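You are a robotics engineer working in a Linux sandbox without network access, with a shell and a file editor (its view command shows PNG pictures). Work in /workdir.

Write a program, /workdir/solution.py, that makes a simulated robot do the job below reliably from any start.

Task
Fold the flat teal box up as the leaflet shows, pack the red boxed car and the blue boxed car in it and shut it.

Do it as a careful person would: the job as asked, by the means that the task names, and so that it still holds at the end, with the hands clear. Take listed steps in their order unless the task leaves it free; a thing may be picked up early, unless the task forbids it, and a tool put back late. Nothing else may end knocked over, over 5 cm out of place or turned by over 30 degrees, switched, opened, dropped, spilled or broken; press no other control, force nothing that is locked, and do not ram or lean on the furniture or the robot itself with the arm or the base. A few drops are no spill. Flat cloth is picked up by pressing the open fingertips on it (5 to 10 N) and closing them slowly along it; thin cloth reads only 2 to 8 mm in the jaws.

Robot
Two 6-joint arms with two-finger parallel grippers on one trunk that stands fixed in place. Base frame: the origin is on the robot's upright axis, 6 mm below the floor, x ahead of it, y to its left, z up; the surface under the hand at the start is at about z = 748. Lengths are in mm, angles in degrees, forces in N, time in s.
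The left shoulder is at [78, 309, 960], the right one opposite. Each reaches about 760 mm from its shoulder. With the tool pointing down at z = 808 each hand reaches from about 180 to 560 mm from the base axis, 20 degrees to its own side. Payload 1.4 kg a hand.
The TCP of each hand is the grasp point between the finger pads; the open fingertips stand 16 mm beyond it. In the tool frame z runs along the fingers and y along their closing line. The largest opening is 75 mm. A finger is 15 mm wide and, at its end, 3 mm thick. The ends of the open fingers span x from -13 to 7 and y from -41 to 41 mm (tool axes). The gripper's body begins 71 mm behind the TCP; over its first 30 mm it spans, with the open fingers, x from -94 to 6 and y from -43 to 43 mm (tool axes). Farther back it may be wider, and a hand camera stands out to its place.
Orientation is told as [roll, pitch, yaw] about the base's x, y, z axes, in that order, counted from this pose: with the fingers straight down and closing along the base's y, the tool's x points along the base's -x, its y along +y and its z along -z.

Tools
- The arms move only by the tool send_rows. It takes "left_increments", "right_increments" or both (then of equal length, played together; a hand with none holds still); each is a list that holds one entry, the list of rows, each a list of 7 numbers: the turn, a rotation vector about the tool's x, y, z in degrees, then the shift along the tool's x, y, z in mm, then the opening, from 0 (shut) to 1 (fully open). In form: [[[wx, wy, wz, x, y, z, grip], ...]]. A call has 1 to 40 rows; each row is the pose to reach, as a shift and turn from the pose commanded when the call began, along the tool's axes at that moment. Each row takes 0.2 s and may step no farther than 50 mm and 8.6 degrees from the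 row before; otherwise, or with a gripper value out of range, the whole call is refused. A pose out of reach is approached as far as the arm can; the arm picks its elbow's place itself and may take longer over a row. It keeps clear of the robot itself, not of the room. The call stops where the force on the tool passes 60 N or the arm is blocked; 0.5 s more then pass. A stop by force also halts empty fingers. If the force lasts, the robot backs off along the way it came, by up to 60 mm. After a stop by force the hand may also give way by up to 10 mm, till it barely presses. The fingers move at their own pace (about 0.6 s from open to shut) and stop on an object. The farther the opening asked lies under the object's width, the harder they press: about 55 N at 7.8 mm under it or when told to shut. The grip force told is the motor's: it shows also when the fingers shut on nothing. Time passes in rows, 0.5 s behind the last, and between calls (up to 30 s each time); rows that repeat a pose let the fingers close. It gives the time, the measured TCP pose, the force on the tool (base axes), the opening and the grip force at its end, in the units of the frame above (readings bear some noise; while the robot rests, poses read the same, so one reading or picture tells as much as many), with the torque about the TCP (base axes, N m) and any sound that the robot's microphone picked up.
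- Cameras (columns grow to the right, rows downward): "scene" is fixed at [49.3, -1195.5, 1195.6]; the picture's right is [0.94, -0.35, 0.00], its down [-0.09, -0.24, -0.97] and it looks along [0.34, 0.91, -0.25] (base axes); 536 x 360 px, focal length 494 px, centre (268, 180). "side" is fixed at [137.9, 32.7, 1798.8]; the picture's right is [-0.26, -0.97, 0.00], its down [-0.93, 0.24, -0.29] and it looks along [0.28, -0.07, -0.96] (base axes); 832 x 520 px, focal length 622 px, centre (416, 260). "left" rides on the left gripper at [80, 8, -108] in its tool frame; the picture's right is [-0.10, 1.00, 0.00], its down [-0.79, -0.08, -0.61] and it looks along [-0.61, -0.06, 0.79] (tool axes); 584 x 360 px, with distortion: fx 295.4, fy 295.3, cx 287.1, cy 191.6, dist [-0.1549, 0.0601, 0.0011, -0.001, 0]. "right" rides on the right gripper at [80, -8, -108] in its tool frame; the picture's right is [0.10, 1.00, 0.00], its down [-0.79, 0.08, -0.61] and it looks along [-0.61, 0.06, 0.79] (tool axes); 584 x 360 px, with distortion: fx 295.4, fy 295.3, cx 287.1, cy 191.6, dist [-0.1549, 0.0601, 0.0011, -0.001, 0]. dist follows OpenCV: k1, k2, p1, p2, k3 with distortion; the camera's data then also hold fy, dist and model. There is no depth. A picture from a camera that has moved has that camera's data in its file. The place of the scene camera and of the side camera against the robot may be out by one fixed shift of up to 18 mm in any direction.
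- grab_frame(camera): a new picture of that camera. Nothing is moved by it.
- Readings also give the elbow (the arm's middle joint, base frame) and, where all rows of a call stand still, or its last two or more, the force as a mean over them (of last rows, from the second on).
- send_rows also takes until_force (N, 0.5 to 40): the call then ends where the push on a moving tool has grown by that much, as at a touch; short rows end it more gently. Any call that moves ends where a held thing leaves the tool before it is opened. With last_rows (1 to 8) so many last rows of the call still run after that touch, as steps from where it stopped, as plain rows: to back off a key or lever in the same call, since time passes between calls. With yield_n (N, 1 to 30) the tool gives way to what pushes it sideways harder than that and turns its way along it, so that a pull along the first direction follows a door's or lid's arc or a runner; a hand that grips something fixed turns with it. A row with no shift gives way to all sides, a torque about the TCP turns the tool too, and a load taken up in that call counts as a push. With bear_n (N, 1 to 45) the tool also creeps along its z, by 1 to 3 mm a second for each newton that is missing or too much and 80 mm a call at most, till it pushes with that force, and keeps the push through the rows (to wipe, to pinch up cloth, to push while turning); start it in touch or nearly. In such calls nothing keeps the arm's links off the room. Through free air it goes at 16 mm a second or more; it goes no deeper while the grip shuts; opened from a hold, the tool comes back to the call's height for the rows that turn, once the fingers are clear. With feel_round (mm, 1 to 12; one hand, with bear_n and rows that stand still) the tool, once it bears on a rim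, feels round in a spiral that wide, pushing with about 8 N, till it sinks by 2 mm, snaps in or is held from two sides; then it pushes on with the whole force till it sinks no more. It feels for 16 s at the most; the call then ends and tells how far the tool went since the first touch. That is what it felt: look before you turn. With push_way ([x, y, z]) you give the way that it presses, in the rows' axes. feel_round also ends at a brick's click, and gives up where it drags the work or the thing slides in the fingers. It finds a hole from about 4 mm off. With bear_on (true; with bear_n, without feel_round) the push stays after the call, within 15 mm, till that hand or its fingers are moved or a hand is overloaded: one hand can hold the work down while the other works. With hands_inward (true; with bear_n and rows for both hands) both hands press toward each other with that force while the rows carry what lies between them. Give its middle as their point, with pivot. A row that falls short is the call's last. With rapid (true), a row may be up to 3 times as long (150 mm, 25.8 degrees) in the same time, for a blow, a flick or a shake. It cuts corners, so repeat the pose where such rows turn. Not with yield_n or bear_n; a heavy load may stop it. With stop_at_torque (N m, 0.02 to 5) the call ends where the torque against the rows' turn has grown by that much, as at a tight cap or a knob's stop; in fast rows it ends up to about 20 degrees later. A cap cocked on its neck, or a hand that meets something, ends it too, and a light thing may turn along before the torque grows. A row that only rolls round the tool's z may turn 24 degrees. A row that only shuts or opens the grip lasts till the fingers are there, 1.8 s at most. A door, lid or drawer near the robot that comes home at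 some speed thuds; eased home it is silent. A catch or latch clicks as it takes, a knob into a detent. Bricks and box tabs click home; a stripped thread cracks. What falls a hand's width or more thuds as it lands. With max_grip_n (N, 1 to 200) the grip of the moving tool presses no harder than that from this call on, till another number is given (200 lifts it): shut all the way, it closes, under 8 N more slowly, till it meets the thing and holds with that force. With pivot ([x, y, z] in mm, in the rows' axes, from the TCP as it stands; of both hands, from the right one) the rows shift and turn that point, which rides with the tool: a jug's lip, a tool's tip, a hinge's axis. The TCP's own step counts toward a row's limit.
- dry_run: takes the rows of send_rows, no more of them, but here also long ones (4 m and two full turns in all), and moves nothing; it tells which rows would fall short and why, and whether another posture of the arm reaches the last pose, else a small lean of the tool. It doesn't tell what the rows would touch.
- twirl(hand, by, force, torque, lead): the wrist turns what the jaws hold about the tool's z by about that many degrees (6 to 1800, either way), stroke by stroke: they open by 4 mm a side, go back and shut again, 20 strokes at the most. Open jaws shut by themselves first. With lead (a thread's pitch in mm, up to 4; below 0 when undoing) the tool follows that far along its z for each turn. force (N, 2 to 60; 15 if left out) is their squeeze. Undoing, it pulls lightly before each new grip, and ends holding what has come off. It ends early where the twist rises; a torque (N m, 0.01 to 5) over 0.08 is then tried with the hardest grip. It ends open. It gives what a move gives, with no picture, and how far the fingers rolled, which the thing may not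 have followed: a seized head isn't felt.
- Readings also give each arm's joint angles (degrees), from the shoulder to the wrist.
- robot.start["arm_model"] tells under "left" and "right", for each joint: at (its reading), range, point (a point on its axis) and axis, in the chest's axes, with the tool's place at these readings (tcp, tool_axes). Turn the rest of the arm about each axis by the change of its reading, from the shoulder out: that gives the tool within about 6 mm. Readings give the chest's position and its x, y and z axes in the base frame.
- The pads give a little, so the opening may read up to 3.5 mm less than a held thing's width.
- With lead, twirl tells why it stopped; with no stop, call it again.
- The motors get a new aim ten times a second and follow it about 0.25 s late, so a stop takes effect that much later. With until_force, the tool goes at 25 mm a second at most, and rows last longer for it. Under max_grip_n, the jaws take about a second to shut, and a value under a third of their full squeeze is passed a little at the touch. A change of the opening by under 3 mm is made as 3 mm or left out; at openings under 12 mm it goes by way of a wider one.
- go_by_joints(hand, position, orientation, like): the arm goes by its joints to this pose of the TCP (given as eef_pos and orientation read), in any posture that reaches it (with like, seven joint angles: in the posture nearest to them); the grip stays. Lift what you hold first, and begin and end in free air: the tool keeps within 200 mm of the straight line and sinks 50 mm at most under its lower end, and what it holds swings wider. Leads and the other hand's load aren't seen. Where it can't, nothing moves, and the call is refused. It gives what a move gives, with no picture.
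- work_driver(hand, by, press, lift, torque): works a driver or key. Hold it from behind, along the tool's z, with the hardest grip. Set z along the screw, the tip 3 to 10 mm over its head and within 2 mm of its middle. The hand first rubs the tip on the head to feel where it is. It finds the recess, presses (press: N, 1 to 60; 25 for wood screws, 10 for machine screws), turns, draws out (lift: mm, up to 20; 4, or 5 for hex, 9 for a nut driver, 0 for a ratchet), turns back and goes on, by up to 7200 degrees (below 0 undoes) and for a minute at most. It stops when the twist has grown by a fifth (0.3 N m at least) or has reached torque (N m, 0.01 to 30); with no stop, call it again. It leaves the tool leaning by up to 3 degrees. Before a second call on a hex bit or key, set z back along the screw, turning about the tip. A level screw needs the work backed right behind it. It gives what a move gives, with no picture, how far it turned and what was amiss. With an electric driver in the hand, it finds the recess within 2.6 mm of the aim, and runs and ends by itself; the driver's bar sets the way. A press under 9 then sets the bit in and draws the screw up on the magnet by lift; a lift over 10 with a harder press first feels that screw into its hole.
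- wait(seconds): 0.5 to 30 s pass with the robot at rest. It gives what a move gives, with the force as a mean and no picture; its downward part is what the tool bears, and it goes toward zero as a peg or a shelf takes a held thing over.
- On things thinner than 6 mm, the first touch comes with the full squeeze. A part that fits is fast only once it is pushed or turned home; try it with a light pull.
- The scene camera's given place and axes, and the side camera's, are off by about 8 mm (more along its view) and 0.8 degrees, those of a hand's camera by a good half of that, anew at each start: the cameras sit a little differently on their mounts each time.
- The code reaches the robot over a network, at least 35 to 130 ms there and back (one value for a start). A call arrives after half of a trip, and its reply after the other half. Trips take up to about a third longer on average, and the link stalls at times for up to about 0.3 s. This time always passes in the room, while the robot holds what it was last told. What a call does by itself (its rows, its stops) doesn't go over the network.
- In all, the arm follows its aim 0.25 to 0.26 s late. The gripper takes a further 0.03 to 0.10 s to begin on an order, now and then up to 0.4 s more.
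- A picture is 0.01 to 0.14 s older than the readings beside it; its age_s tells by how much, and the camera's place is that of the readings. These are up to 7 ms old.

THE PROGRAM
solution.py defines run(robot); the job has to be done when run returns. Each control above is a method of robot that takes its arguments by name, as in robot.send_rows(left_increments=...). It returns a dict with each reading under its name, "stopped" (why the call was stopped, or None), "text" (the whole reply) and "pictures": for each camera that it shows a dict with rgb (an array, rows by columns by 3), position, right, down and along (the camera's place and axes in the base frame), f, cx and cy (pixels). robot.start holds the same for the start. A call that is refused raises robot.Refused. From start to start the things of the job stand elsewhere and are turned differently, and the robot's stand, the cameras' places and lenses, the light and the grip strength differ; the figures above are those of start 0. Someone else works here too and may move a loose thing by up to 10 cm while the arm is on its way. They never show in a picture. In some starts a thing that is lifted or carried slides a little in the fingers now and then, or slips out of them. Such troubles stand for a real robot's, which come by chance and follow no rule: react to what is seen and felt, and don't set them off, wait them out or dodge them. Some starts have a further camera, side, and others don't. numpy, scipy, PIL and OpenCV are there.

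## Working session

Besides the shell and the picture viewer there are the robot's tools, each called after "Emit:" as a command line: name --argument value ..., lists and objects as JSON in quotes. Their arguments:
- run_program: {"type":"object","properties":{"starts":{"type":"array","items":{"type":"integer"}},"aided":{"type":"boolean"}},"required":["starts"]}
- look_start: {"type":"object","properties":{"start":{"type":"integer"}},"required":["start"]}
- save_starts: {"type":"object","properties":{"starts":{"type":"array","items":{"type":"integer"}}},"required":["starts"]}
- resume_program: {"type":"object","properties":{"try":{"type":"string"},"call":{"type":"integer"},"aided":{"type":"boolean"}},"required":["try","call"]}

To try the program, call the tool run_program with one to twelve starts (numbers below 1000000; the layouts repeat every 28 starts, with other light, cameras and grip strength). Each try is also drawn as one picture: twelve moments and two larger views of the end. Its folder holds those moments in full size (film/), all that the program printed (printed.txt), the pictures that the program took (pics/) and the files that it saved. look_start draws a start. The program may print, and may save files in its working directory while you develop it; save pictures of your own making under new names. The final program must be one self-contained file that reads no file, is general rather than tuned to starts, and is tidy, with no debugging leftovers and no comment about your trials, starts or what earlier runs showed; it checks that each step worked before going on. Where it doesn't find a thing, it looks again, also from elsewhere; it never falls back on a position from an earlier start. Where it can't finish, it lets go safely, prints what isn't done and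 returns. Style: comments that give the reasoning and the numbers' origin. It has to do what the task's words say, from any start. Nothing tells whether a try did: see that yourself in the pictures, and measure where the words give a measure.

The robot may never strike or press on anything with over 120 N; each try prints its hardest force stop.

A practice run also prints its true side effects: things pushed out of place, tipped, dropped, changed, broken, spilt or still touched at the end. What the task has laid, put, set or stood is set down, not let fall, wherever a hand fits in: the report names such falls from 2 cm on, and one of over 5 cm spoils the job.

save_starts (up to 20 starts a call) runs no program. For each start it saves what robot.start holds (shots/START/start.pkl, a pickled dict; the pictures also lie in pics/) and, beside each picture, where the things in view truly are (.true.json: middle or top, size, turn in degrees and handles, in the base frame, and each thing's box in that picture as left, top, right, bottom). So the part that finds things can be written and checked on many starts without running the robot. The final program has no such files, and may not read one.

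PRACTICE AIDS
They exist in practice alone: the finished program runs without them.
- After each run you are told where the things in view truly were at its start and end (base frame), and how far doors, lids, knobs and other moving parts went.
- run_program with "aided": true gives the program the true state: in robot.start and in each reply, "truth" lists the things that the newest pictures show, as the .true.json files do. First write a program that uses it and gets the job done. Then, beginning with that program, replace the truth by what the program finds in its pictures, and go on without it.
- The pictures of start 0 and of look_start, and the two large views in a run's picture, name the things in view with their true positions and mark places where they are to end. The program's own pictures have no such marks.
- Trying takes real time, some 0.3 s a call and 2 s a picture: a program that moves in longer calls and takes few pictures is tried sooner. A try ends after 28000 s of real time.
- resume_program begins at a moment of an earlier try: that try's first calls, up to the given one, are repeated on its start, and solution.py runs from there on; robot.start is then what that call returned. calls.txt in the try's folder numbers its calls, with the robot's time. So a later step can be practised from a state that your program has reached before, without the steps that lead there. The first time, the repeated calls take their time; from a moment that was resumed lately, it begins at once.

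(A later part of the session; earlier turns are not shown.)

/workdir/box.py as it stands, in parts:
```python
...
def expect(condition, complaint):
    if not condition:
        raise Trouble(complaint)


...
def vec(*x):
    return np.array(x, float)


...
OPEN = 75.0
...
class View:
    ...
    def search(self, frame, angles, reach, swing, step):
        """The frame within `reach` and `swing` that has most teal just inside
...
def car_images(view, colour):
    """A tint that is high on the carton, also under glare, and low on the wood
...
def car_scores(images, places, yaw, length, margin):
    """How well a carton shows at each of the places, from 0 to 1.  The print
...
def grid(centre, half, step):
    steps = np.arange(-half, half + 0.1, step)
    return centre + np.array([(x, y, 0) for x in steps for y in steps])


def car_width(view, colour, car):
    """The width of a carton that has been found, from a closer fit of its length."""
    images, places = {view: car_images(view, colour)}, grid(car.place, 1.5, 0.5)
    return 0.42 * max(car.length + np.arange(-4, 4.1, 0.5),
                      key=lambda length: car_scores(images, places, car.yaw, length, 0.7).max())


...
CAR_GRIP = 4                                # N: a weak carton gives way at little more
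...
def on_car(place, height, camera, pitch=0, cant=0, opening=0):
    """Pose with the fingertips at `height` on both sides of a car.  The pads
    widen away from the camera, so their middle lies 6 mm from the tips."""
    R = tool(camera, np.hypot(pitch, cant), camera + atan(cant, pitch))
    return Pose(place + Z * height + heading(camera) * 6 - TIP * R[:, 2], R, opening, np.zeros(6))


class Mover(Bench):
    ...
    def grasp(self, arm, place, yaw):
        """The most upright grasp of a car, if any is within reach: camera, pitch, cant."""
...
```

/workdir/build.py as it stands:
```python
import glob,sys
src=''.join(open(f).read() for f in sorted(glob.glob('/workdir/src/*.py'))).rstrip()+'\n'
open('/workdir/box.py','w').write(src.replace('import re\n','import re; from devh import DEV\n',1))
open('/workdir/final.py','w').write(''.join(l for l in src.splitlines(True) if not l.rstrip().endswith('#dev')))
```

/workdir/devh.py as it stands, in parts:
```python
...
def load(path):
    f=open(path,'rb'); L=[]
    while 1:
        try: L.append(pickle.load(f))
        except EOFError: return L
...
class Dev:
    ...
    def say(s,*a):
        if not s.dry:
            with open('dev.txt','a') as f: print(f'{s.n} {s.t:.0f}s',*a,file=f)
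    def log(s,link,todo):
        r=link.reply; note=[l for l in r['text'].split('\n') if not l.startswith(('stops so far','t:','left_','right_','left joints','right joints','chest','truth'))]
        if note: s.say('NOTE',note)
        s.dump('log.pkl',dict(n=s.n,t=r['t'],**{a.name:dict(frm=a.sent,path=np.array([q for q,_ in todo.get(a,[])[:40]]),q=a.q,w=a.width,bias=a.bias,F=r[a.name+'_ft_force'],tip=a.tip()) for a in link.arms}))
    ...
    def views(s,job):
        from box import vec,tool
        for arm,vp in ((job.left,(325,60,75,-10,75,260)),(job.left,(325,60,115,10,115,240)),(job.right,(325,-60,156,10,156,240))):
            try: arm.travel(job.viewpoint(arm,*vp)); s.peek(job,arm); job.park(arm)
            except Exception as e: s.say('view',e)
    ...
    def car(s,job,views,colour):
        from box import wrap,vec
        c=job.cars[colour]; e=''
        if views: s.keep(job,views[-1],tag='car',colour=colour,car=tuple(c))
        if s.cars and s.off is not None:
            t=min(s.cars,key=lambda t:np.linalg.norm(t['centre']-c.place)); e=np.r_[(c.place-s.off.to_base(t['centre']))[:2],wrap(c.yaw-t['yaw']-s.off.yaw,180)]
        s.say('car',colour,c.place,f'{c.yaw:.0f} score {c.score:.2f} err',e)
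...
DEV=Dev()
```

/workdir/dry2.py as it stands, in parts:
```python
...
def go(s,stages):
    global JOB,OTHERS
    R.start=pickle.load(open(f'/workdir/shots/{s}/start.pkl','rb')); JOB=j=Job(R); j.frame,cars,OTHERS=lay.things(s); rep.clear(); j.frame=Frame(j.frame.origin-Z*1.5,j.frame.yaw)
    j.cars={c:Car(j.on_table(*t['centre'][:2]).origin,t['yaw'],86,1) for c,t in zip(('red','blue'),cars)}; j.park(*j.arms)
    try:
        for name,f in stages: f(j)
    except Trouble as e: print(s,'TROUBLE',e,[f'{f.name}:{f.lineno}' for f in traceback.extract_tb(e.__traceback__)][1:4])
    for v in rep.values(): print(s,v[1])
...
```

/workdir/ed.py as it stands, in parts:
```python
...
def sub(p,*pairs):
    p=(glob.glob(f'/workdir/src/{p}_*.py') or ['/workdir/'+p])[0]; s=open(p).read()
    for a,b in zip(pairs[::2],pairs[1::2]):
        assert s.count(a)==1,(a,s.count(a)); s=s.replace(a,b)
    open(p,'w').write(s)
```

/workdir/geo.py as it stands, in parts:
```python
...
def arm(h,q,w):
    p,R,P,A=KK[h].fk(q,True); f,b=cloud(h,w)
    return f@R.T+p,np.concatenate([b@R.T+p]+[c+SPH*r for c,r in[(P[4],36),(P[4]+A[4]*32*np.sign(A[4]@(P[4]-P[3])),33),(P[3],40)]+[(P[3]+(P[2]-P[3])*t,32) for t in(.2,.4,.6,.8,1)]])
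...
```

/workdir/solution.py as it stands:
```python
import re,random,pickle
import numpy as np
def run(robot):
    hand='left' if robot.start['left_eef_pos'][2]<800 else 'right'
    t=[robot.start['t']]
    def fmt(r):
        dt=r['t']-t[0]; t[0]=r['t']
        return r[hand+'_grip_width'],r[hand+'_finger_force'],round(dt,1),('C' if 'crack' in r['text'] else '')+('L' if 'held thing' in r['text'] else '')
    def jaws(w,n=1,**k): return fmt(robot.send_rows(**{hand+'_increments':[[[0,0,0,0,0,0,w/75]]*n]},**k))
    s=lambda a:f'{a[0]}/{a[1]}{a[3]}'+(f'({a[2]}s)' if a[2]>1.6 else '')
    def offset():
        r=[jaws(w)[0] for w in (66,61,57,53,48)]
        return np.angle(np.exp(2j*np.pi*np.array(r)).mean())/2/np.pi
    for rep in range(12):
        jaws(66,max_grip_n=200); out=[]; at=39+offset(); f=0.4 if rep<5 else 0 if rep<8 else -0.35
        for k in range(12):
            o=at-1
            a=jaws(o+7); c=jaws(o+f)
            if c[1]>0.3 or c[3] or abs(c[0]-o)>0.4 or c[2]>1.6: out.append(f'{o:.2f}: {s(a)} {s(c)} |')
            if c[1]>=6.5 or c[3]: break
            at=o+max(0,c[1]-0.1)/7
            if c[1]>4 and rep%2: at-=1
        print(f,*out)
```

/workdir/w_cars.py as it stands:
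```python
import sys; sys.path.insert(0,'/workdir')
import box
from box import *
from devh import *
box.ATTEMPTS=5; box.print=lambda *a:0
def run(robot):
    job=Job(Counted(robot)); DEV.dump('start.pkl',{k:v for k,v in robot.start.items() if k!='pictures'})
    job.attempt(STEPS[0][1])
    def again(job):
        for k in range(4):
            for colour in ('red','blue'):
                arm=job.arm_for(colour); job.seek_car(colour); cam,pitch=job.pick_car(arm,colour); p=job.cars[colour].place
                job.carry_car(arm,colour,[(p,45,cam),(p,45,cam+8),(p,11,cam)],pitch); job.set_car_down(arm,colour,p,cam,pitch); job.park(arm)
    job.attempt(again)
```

```bash
cd /workdir && cat ed.py && python - <<'EOF'
from ed import sub
sub('f','''def car_width(view, colour, car):
    """The width of a carton that has been found, from a closer fit of its length."""
    images, places = {view: car_images(view, colour)}, grid(car.place, 1.5, 0.5)
    return 0.42 * max(car.length + np.arange(-4, 4.1, 0.5),
                      key=lambda length: car_scores(images, places, car.yaw, length, 0.7).max())


''','')
sub('g','''        self.car_widths = []                            # as felt in each grip; both cartons are alike
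''','')
sub('b','''    def shove(self,''','''    def nip(self, order):
        """Shut to an opening from well apart, since smaller changes are left out."""
        self.jaws(order + 7)
        self.jaws(order)
        return self.width

    def feel_shut(self, widest, narrowest, force):
        """Shut on a frail thing, a millimetre farther each time, until it is held with `force`.

        A force limit will not do: the jaws keep it in steps of 3 mm, which
        crush a weak carton.  They also take such a step where they end 0.5 mm
        short of an order.  As they travel whole millimetres from where they
        last touched, the order has to be the widest that gives its millimetre.
        """
        width, order = widest, None
        while self.squeeze < force:
            expect(width > narrowest, 'nothing is between the fingers')
            if order is None or self.squeeze > 0.25:
                free = self.nip(width + 2)
                order = next((o for o in free + vec(.58, .44) if self.nip(o) < free + 0.5), free + 0.3) - 2
            order -= 1
            width = self.nip(order)
            DEV.say('nip', round(order, 2), width, self.squeeze)  #dev

    def shove(self,''')
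sub('h','''CAR_GRIP = 4                                # N: a weak carton gives way at little more
''','''CAR_GRIP = 3.3                              # N: a weak carton gives way at little more
''','''def on_car(place, height, camera, pitch=0, cant=0, opening=0):''','''def on_car(place, height, opening, camera, pitch=0, cant=0):''',
'''on_car(place, 5, *grasp), on_car(place, 70, *grasp)''','''on_car(place, 5, OPEN, *grasp), on_car(place, 70, OPEN, *grasp)''',
'''on_car(car.place, 70, *grasp, OPEN)''','''on_car(car.place, 70, OPEN, *grasp)''',
'''        # Under a force limit the jaws shut in steps of 3 mm.  The last should end 1 mm into the carton, at 5 N.
        width = min(self.car_widths, default=car_width(views[0], colour, seen) - 0.3)
        gap = 64 + (round(width) - 1 - 64) % 3
        arm.go(on_car(seen.place, 55, *grasp, gap), on_car(seen.place, 8, *grasp, gap), step=12, rest=1)
        DEV.say('width', round(width, 1), 'gap', gap, arm.width)  #dev
''','''        arm.go(on_car(seen.place, 55, 66, *grasp), on_car(seen.place, 8, 66, *grasp), step=12, rest=1, grip=200)
''','''        arm.jaws(0, grip=CAR_GRIP, rest=2)
''','''        arm.feel_shut(41 + 0.3 * abs(grasp[2]), 26, CAR_GRIP)             # canted jaws meet it sooner
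''','''        expect(20 < arm.width < 46, f'the {colour} car is not between the fingers')
''','','''        self.car_widths.append(arm.width + arm.squeeze / 14)            # the pads give 1 mm under 14 N
        arm.go(on_car(seen.place, 19, *grasp), step=6)''','''        arm.go(on_car(seen.place, 19, arm.aim.opening, *grasp), step=6)''',
'''        arm.go(*(on_car(place, 8 + height, camera, pitch) for place, height, camera in stops), step=14, swing=6, rest=1)
        expect(arm.width > 20, f'the {colour} car has left the fingers')''','''        arm.go(*(on_car(place, 8 + height, arm.aim.opening, camera, pitch) for place, height, camera in stops),
               step=14, swing=6, rest=1)
        expect(arm.squeeze > 0.8, f'the {colour} car has left the fingers')''',
'''on_car(place, 4, camera, pitch)''','''on_car(place, 4, arm.aim.opening, camera, pitch)''',
'''on_car(place, 7, camera, pitch), on_car(place, 7, camera, pitch, 0, opening)''','''on_car(place, 7, arm.aim.opening, camera, pitch), on_car(place, 7, opening, camera, pitch)''',
'''on_car(place, 75, camera, pitch, 0, opening), step=15, grip=200)''','''on_car(place, 75, opening, camera, pitch), step=15)''',
'''arm is self.carrier and arm.width > 20''','''arm is self.carrier and arm.squeeze > 0.8''')
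EOF
grep -n "on_car" src/*.py dry2.py | grep -v "^src/h"; python build.py; cp w_cars.py solution.py
cat > gr.sh <<'EOF'
for d in runs/$1_*; do echo -n "${d#runs/}: "; grep -E " nip |gripped|crack|set (red|blue)|TROUBLE.*(car|feel_shut)" $d/dev.txt | python3 -c "
import sys,re
for l in sys.stdin:
    if 'crack' in l: print('CRACK',end=' '); continue
    if 'TROUBLE' in l: print('TROUBLE@'+l.split()[0],end=' '); continue
    if ' nip ' in l:
        o,w,f=l.split()[3:]
        if float(f)>0.25: print(f'({o} {w} {f})',end='')
        continue
    m=re.search(r'gripped \w+ \[([^]]*)\] \[[^]]*\] (\S+) (\S+)',l)
    if m: c=abs(float(m[1].split()[-1])); print('c%d'%c if c else '',end='')
    else:
        m=re.search(r'\] (\S+) (g\S+)',l); print('>%s%s |'%(m[1],m[2]),end=' ')
"; echo; done
EOF
```

```text
import glob
def sub(p,*pairs):
    p=(glob.glob(f'/workdir/src/{p}_*.py') or ['/workdir/'+p])[0]; s=open(p).read()
    for a,b in zip(pairs[::2],pairs[1::2]):
        assert s.count(a)==1,(a,s.count(a)); s=s.replace(a,b)
    open(p,'w').write(s)
```

Emit:
run_program --starts '[16,8,21,2]' --aided true

```text
start 16: the program ran to its end; ended at 547 s after 457 calls; force stops 0; side effects: none; picture: runs/107_start16/film.png
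truly, at the start (base frame, mm): flat teal box middle [316.0, -48.0, 736.0], turned -104.0 degrees; boxed car middle [474.0, 129.0, 747.0], turned -169.0 degrees; flat teal box inside top [318.0, -48.0, 737.0], turned -104.0 degrees; boxed car middle [332.0, -304.0, 747.0], turned 126.0 degrees; flat teal box right back ear middle [380.0, -164.0, 736.0], turned to 0.0 degrees (shut 90.0, open 0.0); flat teal box right side middle [293.0, -143.0, 736.0], turned to 0.0 degrees (shut 90.0, open 0.0); square mast middle [415.0, 353.0, 821.0], turned -94.0 degrees; flat teal box right lid wing middle [469.0, -176.0, 736.0], turned to 0.0 degrees (shut 90.0, open 0.0); flat teal box back wall middle [404.0, -69.0, 736.0], turned to -0.0 degrees (shut 90.0, open 0.0); block battery middle [278.0, 402.0, 745.0], turned -94.0 degrees; flat teal box right front ear middle [203.0, -121.0, 736.0], turned to -0.0 degrees (shut 90.0, open 0.0); knurled top nut middle [273.0, 477.0, 746.0], turned 176.0 degrees; flat teal box lid middle [487.0, -90.0, 736.0], turned to -0.0 degrees (shut 90.0, open 0.0); battery cover middle [273.0, 322.0, 747.0], turned -94.0 degrees; flat teal box front wall middle [228.0, -27.0, 736.0], turned to -0.0 degrees (shut 90.0, open 0.0); white lamp pod middle [275.0, 568.0, 746.0], turned -94.0 degrees
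truly, at the end (base frame, mm): flat teal box middle [316.0, -48.0, 736.0], turned -104.0 degrees; boxed car middle [481.0, 138.0, 747.0], turned -168.0 degrees; flat teal box inside top [318.0, -48.0, 737.0], turned -104.0 degrees; boxed car middle [329.0, -306.0, 747.0], turned 123.0 degrees; square mast middle [415.0, 353.0, 821.0], turned -94.0 degrees; battery cover middle [273.0, 322.0, 747.0], turned -94.0 degrees; flat teal box right side middle [293.0, -143.0, 736.0], turned to 0.0 degrees (shut 90.0, open 0.0); block battery middle [278.0, 402.0, 745.0], turned -94.0 degrees; flat teal box right back ear middle [380.0, -164.0, 736.0], turned to 0.0 degrees (shut 90.0, open 0.0); intake manifold middle [383.0, -447.0, 746.0], turned -94.0 degrees; flat teal box right front ear middle [203.0, -121.0, 736.0], turned to -0.0 degrees (shut 90.0, open 0.0); flat teal box right lid wing middle [469.0, -176.0, 736.0], turned to 0.0 degrees (shut 90.0, open 0.0); flat teal box left front ear middle [249.0, 69.0, 736.0], turned to -0.0 degrees (shut 90.0, open 0.0); knurled top nut middle [273.0, 477.0, 746.0], turned 176.0 degrees; flat teal box left side middle [339.0, 47.0, 736.0], turned to 0.0 degrees (shut 90.0, open 0.0); flat teal box back wall middle [404.0, -69.0, 736.0], turned to -0.0 degrees (shut 90.0, open 0.0)
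truly, parts that move: flat teal box right back ear turns from 90 (shut) to 0 (open) degrees: 0 at the start, 0 to 0 on the way, 0 at the end; flat teal box right side turns from 90 (shut) to 0 (open) degrees: 0 at the start, 0 to 0 on the way, 0 at the end; flat teal box right lid wing turns from 90 (shut) to 0 (open) degrees: 0 at the start, 0 to 0 on the way, 0 at the end; flat teal box back wall turns from 90 (shut) to 0 (open) degrees: -0 at the start, -0 to -0 on the way, -0 at the end; flat teal box right front ear turns from 90 (shut) to 0 (open) degrees: -0 at the start, -0 to -0 on the way, -0 at the end; flat teal box lid turns from 90 (shut) to 0 (open) degrees: -0 at the start, -0 to -0 on the way, -0 at the end; flat teal box front wall turns from 90 (shut) to 0 (open) degrees: -0 at the start, -0 to -0 on the way, -0 at the end; flat teal box left front ear turns from 90 (shut) to 0 (open) degrees: -0 at the start, -0 to -0 on the way, -0 at the end

start 8: the program ran to its end; ended at 373 s after 321 calls; force stops 0; side effects: none; picture: runs/107_start8/film.png
truly, at the start (base frame, mm): flat teal box middle [438.0, 54.0, 739.0], turned -74.0 degrees; boxed car middle [377.0, 239.0, 753.0], turned 134.0 degrees; flat teal box inside top [440.0, 55.0, 741.0], turned -74.0 degrees; boxed car middle [518.0, -223.0, 753.0], turned -34.0 degrees; carburetor middle [352.0, -401.0, 750.0], turned -95.0 degrees; crank pulley middle [364.0, -321.0, 747.0], turned -95.0 degrees; flat teal box left front ear middle [322.0, 123.0, 739.0], turned to -0.0 degrees (shut 90.0, open 0.0); finned valve cover middle [462.0, -410.0, 747.0], turned -95.0 degrees; flat teal box left side middle [411.0, 148.0, 739.0], turned to 0.0 degrees (shut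 90.0, open 0.0); flat teal box wall top middle [327.0, 22.0, 739.0], turned to -0.0 degrees (shut 90.0, open 0.0); flat teal box inner wall middle [304.0, 15.0, 739.0], turned to 0.0 degrees (shut 90.0, open 0.0); flat teal box front wall middle [351.0, 29.0, 739.0], turned to -0.0 degrees (shut 90.0, open 0.0); intake manifold middle [473.0, -330.0, 750.0], turned -95.0 degrees; flat teal box left back ear middle [498.0, 173.0, 739.0], turned to 0.0 degrees (shut 90.0, open 0.0); flat teal box right front ear middle [376.0, -66.0, 739.0], turned to -0.0 degrees (shut 90.0, open 0.0); flat teal box back wall middle [526.0, 79.0, 739.0], turned to -0.0 degrees (shut 90.0, open 0.0)
truly, at the end (base frame, mm): flat teal box middle [438.0, 54.0, 739.0], turned -74.0 degrees; boxed car middle [382.0, 246.0, 753.0], turned 135.0 degrees; flat teal box inside top [440.0, 55.0, 741.0], turned -74.0 degrees; boxed car middle [516.0, -225.0, 753.0], turned -34.0 degrees; crank pulley middle [364.0, -321.0, 747.0], turned -95.0 degrees; carburetor middle [352.0, -401.0, 750.0], turned -95.0 degrees; flat teal box left front ear middle [322.0, 123.0, 739.0], turned to -0.0 degrees (shut 90.0, open 0.0); flat teal box left side middle [411.0, 148.0, 739.0], turned to 0.0 degrees (shut 90.0, open 0.0); battery cover middle [375.0, 440.0, 750.0], turned -95.0 degrees; intake manifold middle [473.0, -330.0, 750.0], turned -95.0 degrees; flat teal box left back ear middle [498.0, 173.0, 739.0], turned to 0.0 degrees (shut 90.0, open 0.0); finned valve cover middle [462.0, -410.0, 747.0], turned -95.0 degrees; flat teal box right front ear middle [376.0, -66.0, 739.0], turned to -0.0 degrees (shut 90.0, open 0.0); flat teal box front wall middle [351.0, 29.0, 739.0], turned to -0.0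 degrees (shut 90.0, open 0.0); square mast middle [518.0, 469.0, 819.0], turned -95.0 degrees; flat teal box wall top middle [327.0, 22.0, 739.0], turned to -0.0 degrees (shut 90.0, open 0.0)
truly, parts that move: flat teal box left front ear turns from 90 (shut) to 0 (open) degrees: -0 at the start, -0 to -0 on the way, -0 at the end; flat teal box left side turns from 90 (shut) to 0 (open) degrees: 0 at the start, 0 to 0 on the way, 0 at the end; flat teal box wall top turns from 90 (shut) to 0 (open) degrees: -0 at the start, -0 to -0 on the way, -0 at the end; flat teal box inner wall turns from 90 (shut) to 0 (open) degrees: 0 at the start, 0 to 0 on the way, 0 at the end; flat teal box front wall turns from 90 (shut) to 0 (open) degrees: -0 at the start, -0 to -0 on the way, -0 at the end; flat teal box left back ear turns from 90 (shut) to 0 (open) degrees: 0 at the start, 0 to 0 on the way, 0 at the end; flat teal box right front ear turns from 90 (shut) to 0 (open) degrees: -0 at the start, -0 to -0 on the way, -0 at the end; flat teal box back wall turns from 90 (shut) to 0 (open) degrees: -0 at the start, -0 to -0 on the way, -0 at the end

start 21: the program ran to its end; ended at 536 s after 459 calls; force stops 0; side effects: none; picture: runs/107_start21/film.png
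truly, at the start (base frame, mm): flat teal box middle [359.0, 41.0, 740.0], turned -57.0 degrees; boxed car middle [333.0, 281.0, 752.0], turned -123.0 degrees; flat teal box inside top [360.0, 42.0, 741.0], turned -57.0 degrees; boxed car middle [581.0, -139.0, 752.0], turned -36.0 degrees; carburetor middle [339.0, -409.0, 750.0], turned -89.0 degrees; finned valve cover middle [449.0, -408.0, 748.0], turned -89.0 degrees; flat teal box left back ear middle [381.0, 172.0, 740.0], turned to 0.0 degrees (shut 90.0, open 0.0); flat teal box left side middle [305.0, 123.0, 740.0], turned to 0.0 degrees (shut 90.0, open 0.0); crank pulley middle [343.0, -329.0, 746.0], turned -89.0 degrees; flat teal box left lid wing middle [461.0, 212.0, 740.0], turned to 0.0 degrees (shut 90.0, open 0.0); flat teal box back wall middle [435.0, 90.0, 740.0], turned to -0.0 degrees (shut 90.0, open 0.0); intake manifold middle [453.0, -328.0, 750.0], turned -89.0 degrees; flat teal box left front ear middle [228.0, 73.0, 740.0], turned to -0.0 degrees (shut 90.0, open 0.0); flat teal box lid middle [507.0, 137.0, 740.0], turned to -0.0 degrees (shut 90.0, open 0.0); model engine leaflet middle [629.0, -537.0, 871.0], turned -89.0 degrees; flat teal box front wall middle [283.0, -9.0, 740.0], turned to -0.0 degrees (shut 90.0, open 0.0)
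truly, at the end (base frame, mm): flat teal box middle [359.0, 41.0, 740.0], turned -57.0 degrees; boxed car middle [335.0, 291.0, 752.0], turned -122.0 degrees; flat teal box inside top [360.0, 42.0, 741.0], turned -57.0 degrees; boxed car middle [576.0, -147.0, 752.0], turned -38.0 degrees; crank pulley middle [343.0, -329.0, 746.0], turned -89.0 degrees; flat teal box left back ear middle [381.0, 172.0, 740.0], turned to 0.0 degrees (shut 90.0, open 0.0); carburetor middle [339.0, -409.0, 750.0], turned -89.0 degrees; intake manifold middle [453.0, -328.0, 750.0], turned -89.0 degrees; battery cover middle [286.0, 430.0, 752.0], turned -89.0 degrees; flat teal box left side middle [305.0, 123.0, 740.0], turned to 0.0 degrees (shut 90.0, open 0.0); flat teal box left lid wing middle [461.0, 212.0, 740.0], turned to 0.0 degrees (shut 90.0, open 0.0); square mast middle [425.0, 471.0, 830.0], turned -89.0 degrees; flat teal box right front ear middle [334.0, -92.0, 740.0], turned to -0.0 degrees (shut 90.0, open 0.0); finned valve cover middle [449.0, -408.0, 748.0], turned -89.0 degrees; flat teal box back wall middle [435.0, 90.0, 740.0], turned to -0.0 degrees (shut 90.0, open 0.0); flat teal box left front ear middle [228.0, 73.0, 740.0], turned to -0.0 degrees (shut 90.0, open 0.0)
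truly, parts that move: flat teal box left back ear turns from 90 (shut) to 0 (open) degrees: 0 at the start, 0 to 0 on the way, 0 at the end; flat teal box left side turns from 90 (shut) to 0 (open) degrees: 0 at the start, 0 to 0 on the way, 0 at the end; flat teal box left lid wing turns from 90 (shut) to 0 (open) degrees: 0 at the start, 0 to 0 on the way, 0 at the end; flat teal box back wall turns from 90 (shut) to 0 (open) degrees: -0 at the start, -0 to -0 on the way, -0 at the end; flat teal box left front ear turns from 90 (shut) to 0 (open) degrees: -0 at the start, -0 to -0 on the way, -0 at the end; flat teal box lid turns from 90 (shut) to 0 (open) degrees: -0 at the start, -0 to -0 on the way, -0 at the end; flat teal box front wall turns from 90 (shut) to 0 (open) degrees: -0 at the start, -0 to -0 on the way, -0 at the end; flat teal box right front ear turns from 90 (shut) to 0 (open) degrees: -0 at the start, -0 to -0 on the way, -0 at the end

start 2: the program ran to its end; ended at 553 s after 451 calls; force stops 0; side effects: none; picture: runs/107_start2/film.png
truly, at the start (base frame, mm): flat teal box middle [280.0, 84.0, 733.0], turned -74.0 degrees; boxed car middle [374.0, 375.0, 747.0], turned -167.0 degrees; flat teal box inside top [282.0, 84.0, 735.0], turned -74.0 degrees; boxed car middle [282.0, -123.0, 747.0], turned -169.0 degrees; flat teal box right side middle [307.0, -11.0, 733.0], turned to 0.0 degrees (shut 90.0, open 0.0); flat teal box right front ear middle [218.0, -36.0, 733.0], turned to -0.0 degrees (shut 90.0, open 0.0); flat teal box front wall middle [193.0, 59.0, 733.0], turned to -0.0 degrees (shut 90.0, open 0.0); flat teal box wall top middle [169.0, 52.0, 733.0], turned to -0.0 degrees (shut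 90.0, open 0.0); flat teal box right back ear middle [394.0, 14.0, 733.0], turned to 0.0 degrees (shut 90.0, open 0.0); flat teal box inner wall middle [145.0, 45.0, 733.0], turned to 0.0 degrees (shut 90.0, open 0.0); flat teal box back wall middle [368.0, 109.0, 733.0], turned to -0.0 degrees (shut 90.0, open 0.0); flat teal box left side middle [253.0, 178.0, 733.0], turned to 0.0 degrees (shut 90.0, open 0.0); flat teal box left front ear middle [164.0, 153.0, 733.0], turned to -0.0 degrees (shut 90.0, open 0.0); flat teal box left back ear middle [340.0, 203.0, 733.0], turned to 0.0 degrees (shut 90.0, open 0.0); flat teal box right lid wing middle [476.0, 48.0, 733.0], turned to 0.0 degrees (shut 90.0, open 0.0); flat teal box lid middle [450.0, 132.0, 733.0], turned to -0.0 degrees (shut 90.0, open 0.0)
truly, at the end (base frame, mm): flat teal box middle [280.0, 84.0, 733.0], turned -74.0 degrees; boxed car middle [378.0, 393.0, 747.0], turned -165.0 degrees; flat teal box inside top [282.0, 84.0, 735.0], turned -74.0 degrees; boxed car middle [282.0, -116.0, 747.0], turned -170.0 degrees; intake manifold middle [395.0, -277.0, 744.0], turned -86.0 degrees; flat teal box left back ear middle [340.0, 203.0, 733.0], turned to 0.0 degrees (shut 90.0, open 0.0); carburetor middle [287.0, -365.0, 744.0], turned -86.0 degrees; finned valve cover middle [396.0, -357.0, 741.0], turned -86.0 degrees; flat teal box left side middle [253.0, 178.0, 733.0], turned to 0.0 degrees (shut 90.0, open 0.0); flat teal box left lid wing middle [428.0, 218.0, 733.0], turned to 0.0 degrees (shut 90.0, open 0.0); flat teal box back wall middle [368.0, 109.0, 733.0], turned to -0.0 degrees (shut 90.0, open 0.0); square mast middle [313.0, 519.0, 813.0], turned -86.0 degrees; flat teal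 box lid middle [450.0, 132.0, 733.0], turned to -0.0 degrees (shut 90.0, open 0.0); flat teal box left front ear middle [164.0, 153.0, 733.0], turned to -0.0 degrees (shut 90.0, open 0.0); battery cover middle [177.0, 469.0, 744.0], turned -86.0 degrees; flat teal box lid flap middle [528.0, 154.0, 733.0], turned to 0.0 degrees (shut 90.0, open 0.0)
truly, parts that move: flat teal box right side turns from 90 (shut) to 0 (open) degrees: 0 at the start, 0 to 0 on the way, 0 at the end; flat teal box right front ear turns from 90 (shut) to 0 (open) degrees: -0 at the start, -0 to -0 on the way, -0 at the end; flat teal box front wall turns from 90 (shut) to 0 (open) degrees: -0 at the start, -0 to -0 on the way, -0 at the end; flat teal box wall top turns from 90 (shut) to 0 (open) degrees: -0 at the start, -0 to -0 on the way, -0 at the end; flat teal box right back ear turns from 90 (shut) to 0 (open) degrees: 0 at the start, 0 to 0 on the way, 0 at the end; flat teal box inner wall turns from 90 (shut) to 0 (open) degrees: 0 at the start, 0 to 0 on the way, 0 at the end; flat teal box back wall turns from 90 (shut) to 0 (open) degrees: -0 at the start, -0 to -0 on the way, -0 at the end; flat teal box left side turns from 90 (shut) to 0 (open) degrees: 0 at the start, 0 to 0 on the way, 0 at the end
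```

```bash
cd /workdir && ./gr.sh 107
```

```text
107_start16: (39.1 38.8 0.8)(38.34 38.4 2.4)(37.74 38.1 4.2)>38.1g4 | (39.4 39.1 1.1)(38.64 38.8 2.7)(38.04 38.4 3.2)TROUBLE@91 (38.4 38.4 2.4)TROUBLE@125 (39.1 39.1 1.6)(38.34 38.4 2.3)(37.74 38.1 4.4)>38.1g4 | (38.1 38.1 1.7)(37.44 37.5 3.9)>37.8g4 | (39.4 39.1 0.4)(38.48 38.4 2.8)(37.9 38.1 3.6)>38.1g4 | (38.84 38.4 0.3)(38.04 37.8 1.9)(37.44 37.5 4.2)TROUBLE@277 (39.4 39.1 0.5)(38.5 38.4 1.8)(37.9 38.1 3.9)>38.1g4 | (39.38 39.1 0.8)(38.48 38.4 2.4)(37.88 38.1 3.8)TROUBLE@359 (39.4 39.1 0.5)(38.5 38.4 2.4)(37.9 38.1 3.9)>38.1g3 | (38.4 38.4 2.3)(37.9 38.1 3.0)(37.58 37.8 4.0)TROUBLE@447 
107_start2: (36.6 36.3 0.5)TROUBLE@46 (36.1 36.0 1.2)(35.48 35.7 3.9)>35.7g4 | (42.84 42.4 0.3)(40.84 40.5 0.3)(38.9 38.6 0.5)TROUBLE@136 (36.38 36.0 1.2)(35.48 35.7 3.7)>35.7g4 | (38.3 37.9 0.4)(37.34 37.0 0.6)(36.54 36.5 2.2)(36.04 36.4 4.9)c4>36.3g4 | (35.54 35.8 3.5)>35.8g3 | (38.48 38.4 2.3)(37.8 38.2 4.1)c8TROUBLE@285 (35.6 35.8 3.5)>35.8g3 | TROUBLE@351 (36.6 36.4 1.0)(35.84 36.0 3.1)(35.34 35.8 4.6)>35.8g5 | (37.0 36.8 1.1)(36.24 36.5 3.8)c4TROUBLE@440 
107_start21: (34.48 34.2 1.3)(33.68 33.8 4.3)>33.8g4 | (38.0 37.6 0.8)(37.08 37.2 2.3)(36.54 36.9 3.7)c13TROUBLE@90 (34.48 34.2 2.0)(33.8 33.4 10.7)>33.4g11 | (36.24 35.7 0.3)(35.3 35.3 2.9)(34.78 35.3 4.2)c6TROUBLE@180 (34.34 34.2 1.4)(33.8 33.4 10.7)>33.4g11 | (36.38 36.1 0.3)(35.58 35.7 3.1)(35.04 35.3 4.2)c7TROUBLE@270 (33.88 34.2 2.8)(33.54 33.8 4.7)>33.8g4 | (35.38 35.3 2.9)(35.04 35.3 4.5)c7TROUBLE@356 (34.88 34.6 0.4)(33.8 33.8 3.4)>34.2g3 | (36.1 36.1 1.6)(35.3 35.3 3.1)(35.04 35.3 4.2)c7TROUBLE@448 
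107_start8: (33.38 33.5 2.8)(32.9 33.1 3.8)>33.1g4 | (34.38 34.2 0.3)(33.44 33.5 2.7)(32.88 33.1 4.7)>33.1g4 | (33.64 33.5 2.1)(32.9 33.1 3.5)>33.1g4 | (32.64 33.1 5.8)>33.1g5 | (33.38 33.5 2.6)(32.9 33.1 4.7)>33.1g4 | (34.1 33.8 0.4)(33.18 33.1 2.8)(32.74 33.1 4.9)>33.1g5 | (34.1 33.8 1.2)(33.3 33.5 3.3)>33.5g3 | (33.38 33.5 2.7)(32.88 33.1 4.1)>33.1g4 | 
```

```bash
cd /workdir && grep -h -B4 TROUBLE runs/107_start16/dev.txt | cut -c1-230; echo; grep -h -B5 TROUBLE runs/107_start2/dev.txt | cut -c1-230; echo; grep -h TROUBLE runs/107_start21/dev.txt | cut -c1-230
```

```text
67 102s nip 39.4 39.1 1.1
75 110s nip 38.64 38.8 2.7
83 118s nip 38.04 38.4 3.2
91 126s NOTE ['stopped in row 1 (right hand): the held thing left the tool; the commanded pose is now the measured one']
91 126s TROUBLE stopped in row 1 (right hand): the held thing left the tool; the commanded pose is now the measured again:12 pick_car:1271 feel_shut:297 nip:279 jaws:274  
--
115 155s nip 40.4 40.0 0.0
117 157s nip 39.4 39.1 0.1
119 159s nip 38.4 38.4 2.4
125 164s NOTE ['stopped in row 1 (left hand): the held thing left the tool; the commanded pose is now the measured one']
125 164s TROUBLE stopped in row 1 (left hand): the held thing left the tool; the commanded pose is now the measured again:12 pick_car:1271 feel_shut:297 nip:279 jaws:274  
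--
268 328s nip 38.04 37.8 1.9
276 335s nip 37.44 37.5 4.2
276 335s gripped blue [125.   0.   0.] [ 335.4 -295.8  741.8] 37.5 g4  
277 336s NOTE ['stopped in row 2 (right hand): the held thing left the tool; the commanded pose is now the measured one']
277 336s TROUBLE stopped in row 2 (right hand): the held thing left the tool; the commanded pose is now the measured again:12 pick_car:1274  
--
350 422s nip 38.48 38.4 2.4
356 427s nip 37.88 38.1 3.8
356 427s gripped blue [122.   0.   0.] [ 331.8 -295.7  744.9] 38.1 g4  
359 432s NOTE ['stopped in row 5 (right hand): the held thing left the tool; the commanded pose is now the measured one']
359 432s TROUBLE stopped in row 5 (right hand): the held thing left the tool; the commanded pose is now the measured again:13 set_car_down:1285  
--
438 525s nip 37.9 38.1 3.0
444 531s nip 37.58 37.8 4.0
444 531s gripped blue [122.   0.   0.] [ 331.5 -293.9  742.8] 37.8 g4  
447 536s NOTE ['stopped in row 5 (right hand): the held thing left the tool; the commanded pose is now the measured one']
447 536s TROUBLE stopped in row 5 (right hand): the held thing left the tool; the commanded pose is now the measured again:13 set_car_down:1285  

32 67s nip 39.6 39.2 0.2
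34 69s nip 38.6 38.2 0.0
36 71s nip 37.6 37.2 0.0
38 73s nip 36.6 36.3 0.5
46 80s NOTE ['stopped in row 1 (left hand): the held thing left the tool; the commanded pose is now the measured one']
46 80s TROUBLE stopped in row 1 (left hand): the held thing left the tool; the commanded pose is now the measured again:12 pick_car:1271 feel_shut:297 nip:279 jaws:274 <280 84 733 16 0> 
--
116 162s nip 41.84 41.4 0.0
118 165s nip 40.84 40.5 0.3
126 173s nip 39.9 39.5 0.1
128 175s nip 38.9 38.6 0.5
136 183s NOTE ['stopped in row 1 (right hand): the held thing left the tool; the commanded pose is now the measured one']
136 183s TROUBLE stopped in row 1 (right hand): the held thing left the tool; the commanded pose is now the measured again:12 pick_car:1271 feel_shut:297 nip:279 jaws:274  
--
272 342s nip 39.48 39.1 0.1
274 344s nip 38.48 38.4 2.3
282 352s nip 37.8 38.2 4.1
282 352s gripped blue [190. -14.  -8.] [ 270.  -124.3  739.6] 38.2 g4  
285 357s NOTE ['stopped in row 5 (right hand): the held thing left the tool; the commanded pose is now the measured one']
285 357s TROUBLE stopped in row 5 (right hand): the held thing left the tool; the commanded pose is now the measured again:13 set_car_down:1285  
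--
343 428s nip 40.44 40.0 0.1
345 430s nip 39.44 39.1 0.0
347 432s nip 38.44 37.9 0.1
349 434s nip 37.44 37.0 0.2
351 436s NOTE ['stopped in row 1 (right hand): the held thing left the tool; the commanded pose is now the measured one']
351 436s TROUBLE stopped in row 1 (right hand): the held thing left the tool; the commanded pose is now the measured again:12 pick_car:1271 feel_shut:297 nip:279 jaws:274  
--
427 527s nip 38.0 37.7 0.1
429 528s nip 37.0 36.8 1.1
437 536s nip 36.24 36.5 3.8
437 536s gripped blue [190.  -7.  -4.] [ 270.8 -120.2  739.1] 36.5 g4  
440 540s NOTE ['stopped in row 5 (right hand): the held thing left the tool; the commanded pose is now the measured one']
440 540s TROUBLE stopped in row 5 (right hand): the held thing left the tool; the commanded pose is now the measured again:13 set_car_down:1285  

90 129s TROUBLE the right hand cannot reach [ 561. -129.  808.] again:13 carry_car:1279 joints_for:220  
180 227s TROUBLE the right hand cannot reach [ 560. -133.  796.] again:13 carry_car:1279 joints_for:220  
270 327s TROUBLE the right hand cannot reach [ 564. -135.  796.] again:13 carry_car:1279 joints_for:220  
356 423s TROUBLE the right hand cannot reach [ 562. -136.  796.] again:13 carry_car:1279 joints_for:220  
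448 524s TROUBLE the right hand cannot reach [ 560. -138.  796.] again:13 carry_car:1279 joints_for:220  
```

```bash
cd /workdir && ls runs/107_start16; sed -n '275,281p' runs/107_start16/calls.txt | cut -c1-300; python - <<'EOF'
from devh import *
for run,ns in (('107_start16',(91,125,277,359,447)),('107_start2',(46,136,285,351,440))):
    L=load(f'runs/{run}/log.pkl')
    for n in ns:
        for e in L:
            if n-1<=e['n']<=n+1:
                for h in ('left','right'):
                    if len(e[h]['path']): print(run,e['n'],round(e['t'],1),h,len(e[h]['path']),e[h]['w'],e[h]['tip'],e[h]['F'])
        print()
EOF
```

```text
calls.txt
dev.txt
film
film.png
log.pkl
looks.pkl
pics
printed.txt
solution.py
start.pkl
275 334.0 s send_rows
276 335.0 s send_rows
277 336.0 s send_rows
278 337.0 s send_rows
279 337.7 s send_rows
280 338.5 s send_rows
281 339.5 s send_rows
107_start16 90 124.8 right 1 45.3 [ 336.1 -294.1  744.7] [1.1, 0.9, 0.9]
107_start16 91 125.9 right 1 37.8 [ 336.1 -293.9  744.7] [0.2, -0.9, 1.4]
107_start16 92 126.9 left 2 75.0 [312.8 267.6 939.8] [0.5, -1.3, -0.2]

107_start16 124 162.8 left 1 44.3 [108.  209.6  11.4] [7.7, -3.4, -1.0]
107_start16 125 163.8 left 1 38.1 [107.6 209.   11.1] [0.0, 0.3, 0.4]
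107_start16 126 164.8 left 2 45.0 [104.8 209.    9.7] [-1.3, 1.2, -1.0]

107_start16 276 335.0 right 1 37.5 [ 335.4 -295.8  741.8] [-0.1, 0.5, 0.1]
107_start16 277 336.0 right 2 37.5 [ 333.3 -295.9  750.1] [0.4, 0.5, -1.8]
107_start16 278 337.0 left 2 75.0 [-69.7 305.1 199.8] [1.6, -1.1, 1.5]

107_start16 358 430.4 right 9 38.1 [ 334.2 -294.7  755.1] [6.3, 0.3, -1.1]
107_start16 359 432.4 right 5 38.1 [ 333.3 -294.5  744.9] [-0.3, -0.4, -1.1]
107_start16 360 433.5 left 2 75.0 [-67.8 304.6 197.5] [-1.7, -0.4, -1.3]

107_start16 446 533.9 right 9 37.8 [ 333.8 -295.5  754.7] [-0.4, 0.4, 1.7]
107_start16 447 535.6 right 5 37.8 [ 334.  -295.2  742.6] [0.3, 1.0, 3.5]
107_start16 448 536.6 left 2 75.0 [-69.8 304.9 202.4] [-1.2, 0.1, -1.2]

107_start2 45 79.3 left 1 42.3 [367.7 375.4 740.4] [-0.8, -0.4, 0.8]
107_start2 46 80.4 left 1 35.8 [367.7 375.4 740.4] [-1.5, -1.2, 0.9]
107_start2 47 81.4 left 2 42.8 [368.3 375.3 740.6] [-1.6, -1.0, 0.8]

107_start2 135 181.5 right 1 44.7 [ 270.3 -126.9  739.6] [0.5, 0.7, 0.6]
107_start2 136 182.6 right 1 38.1 [ 270.3 -126.9  739.6] [-0.2, -0.3, 1.4]
107_start2 137 183.6 left 2 74.8 [ 92.9 167.9 203.3] [-0.7, 0.2, 0.0]

107_start2 284 355.7 right 9 38.2 [ 271.6 -124.1  751.5] [-0.3, 0.8, 0.1]
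107_start2 285 357.0 right 5 37.4 [ 271.4 -124.3  737.3] [-1.0, -0.4, 1.1]
107_start2 286 358.0 left 2 74.8 [ 91.9 167.4 202.4] [-1.5, 0.4, -1.4]

107_start2 350 435.4 right 1 43.0 [ 272.1 -122.7  739.5] [-0.7, 0.1, 1.1]
107_start2 351 436.5 right 1 36.5 [ 272.1 -122.7  739.5] [-0.5, -0.2, 0.8]
107_start2 352 437.6 left 2 74.8 [ 93.3 167.6 203. ] [-0.2, 0.5, -1.1]

107_start2 439 539.2 right 9 36.5 [ 272.2 -119.6  750.1] [1.8, 1.6, 0.0]
107_start2 440 540.5 right 5 36.0 [ 271.7 -119.9  737.6] [-0.9, -0.3, 2.5]
107_start2 441 541.5 left 2 74.8 [ 93.8 167.4 202.6] [-1.8, 0.4, -0.2]
```

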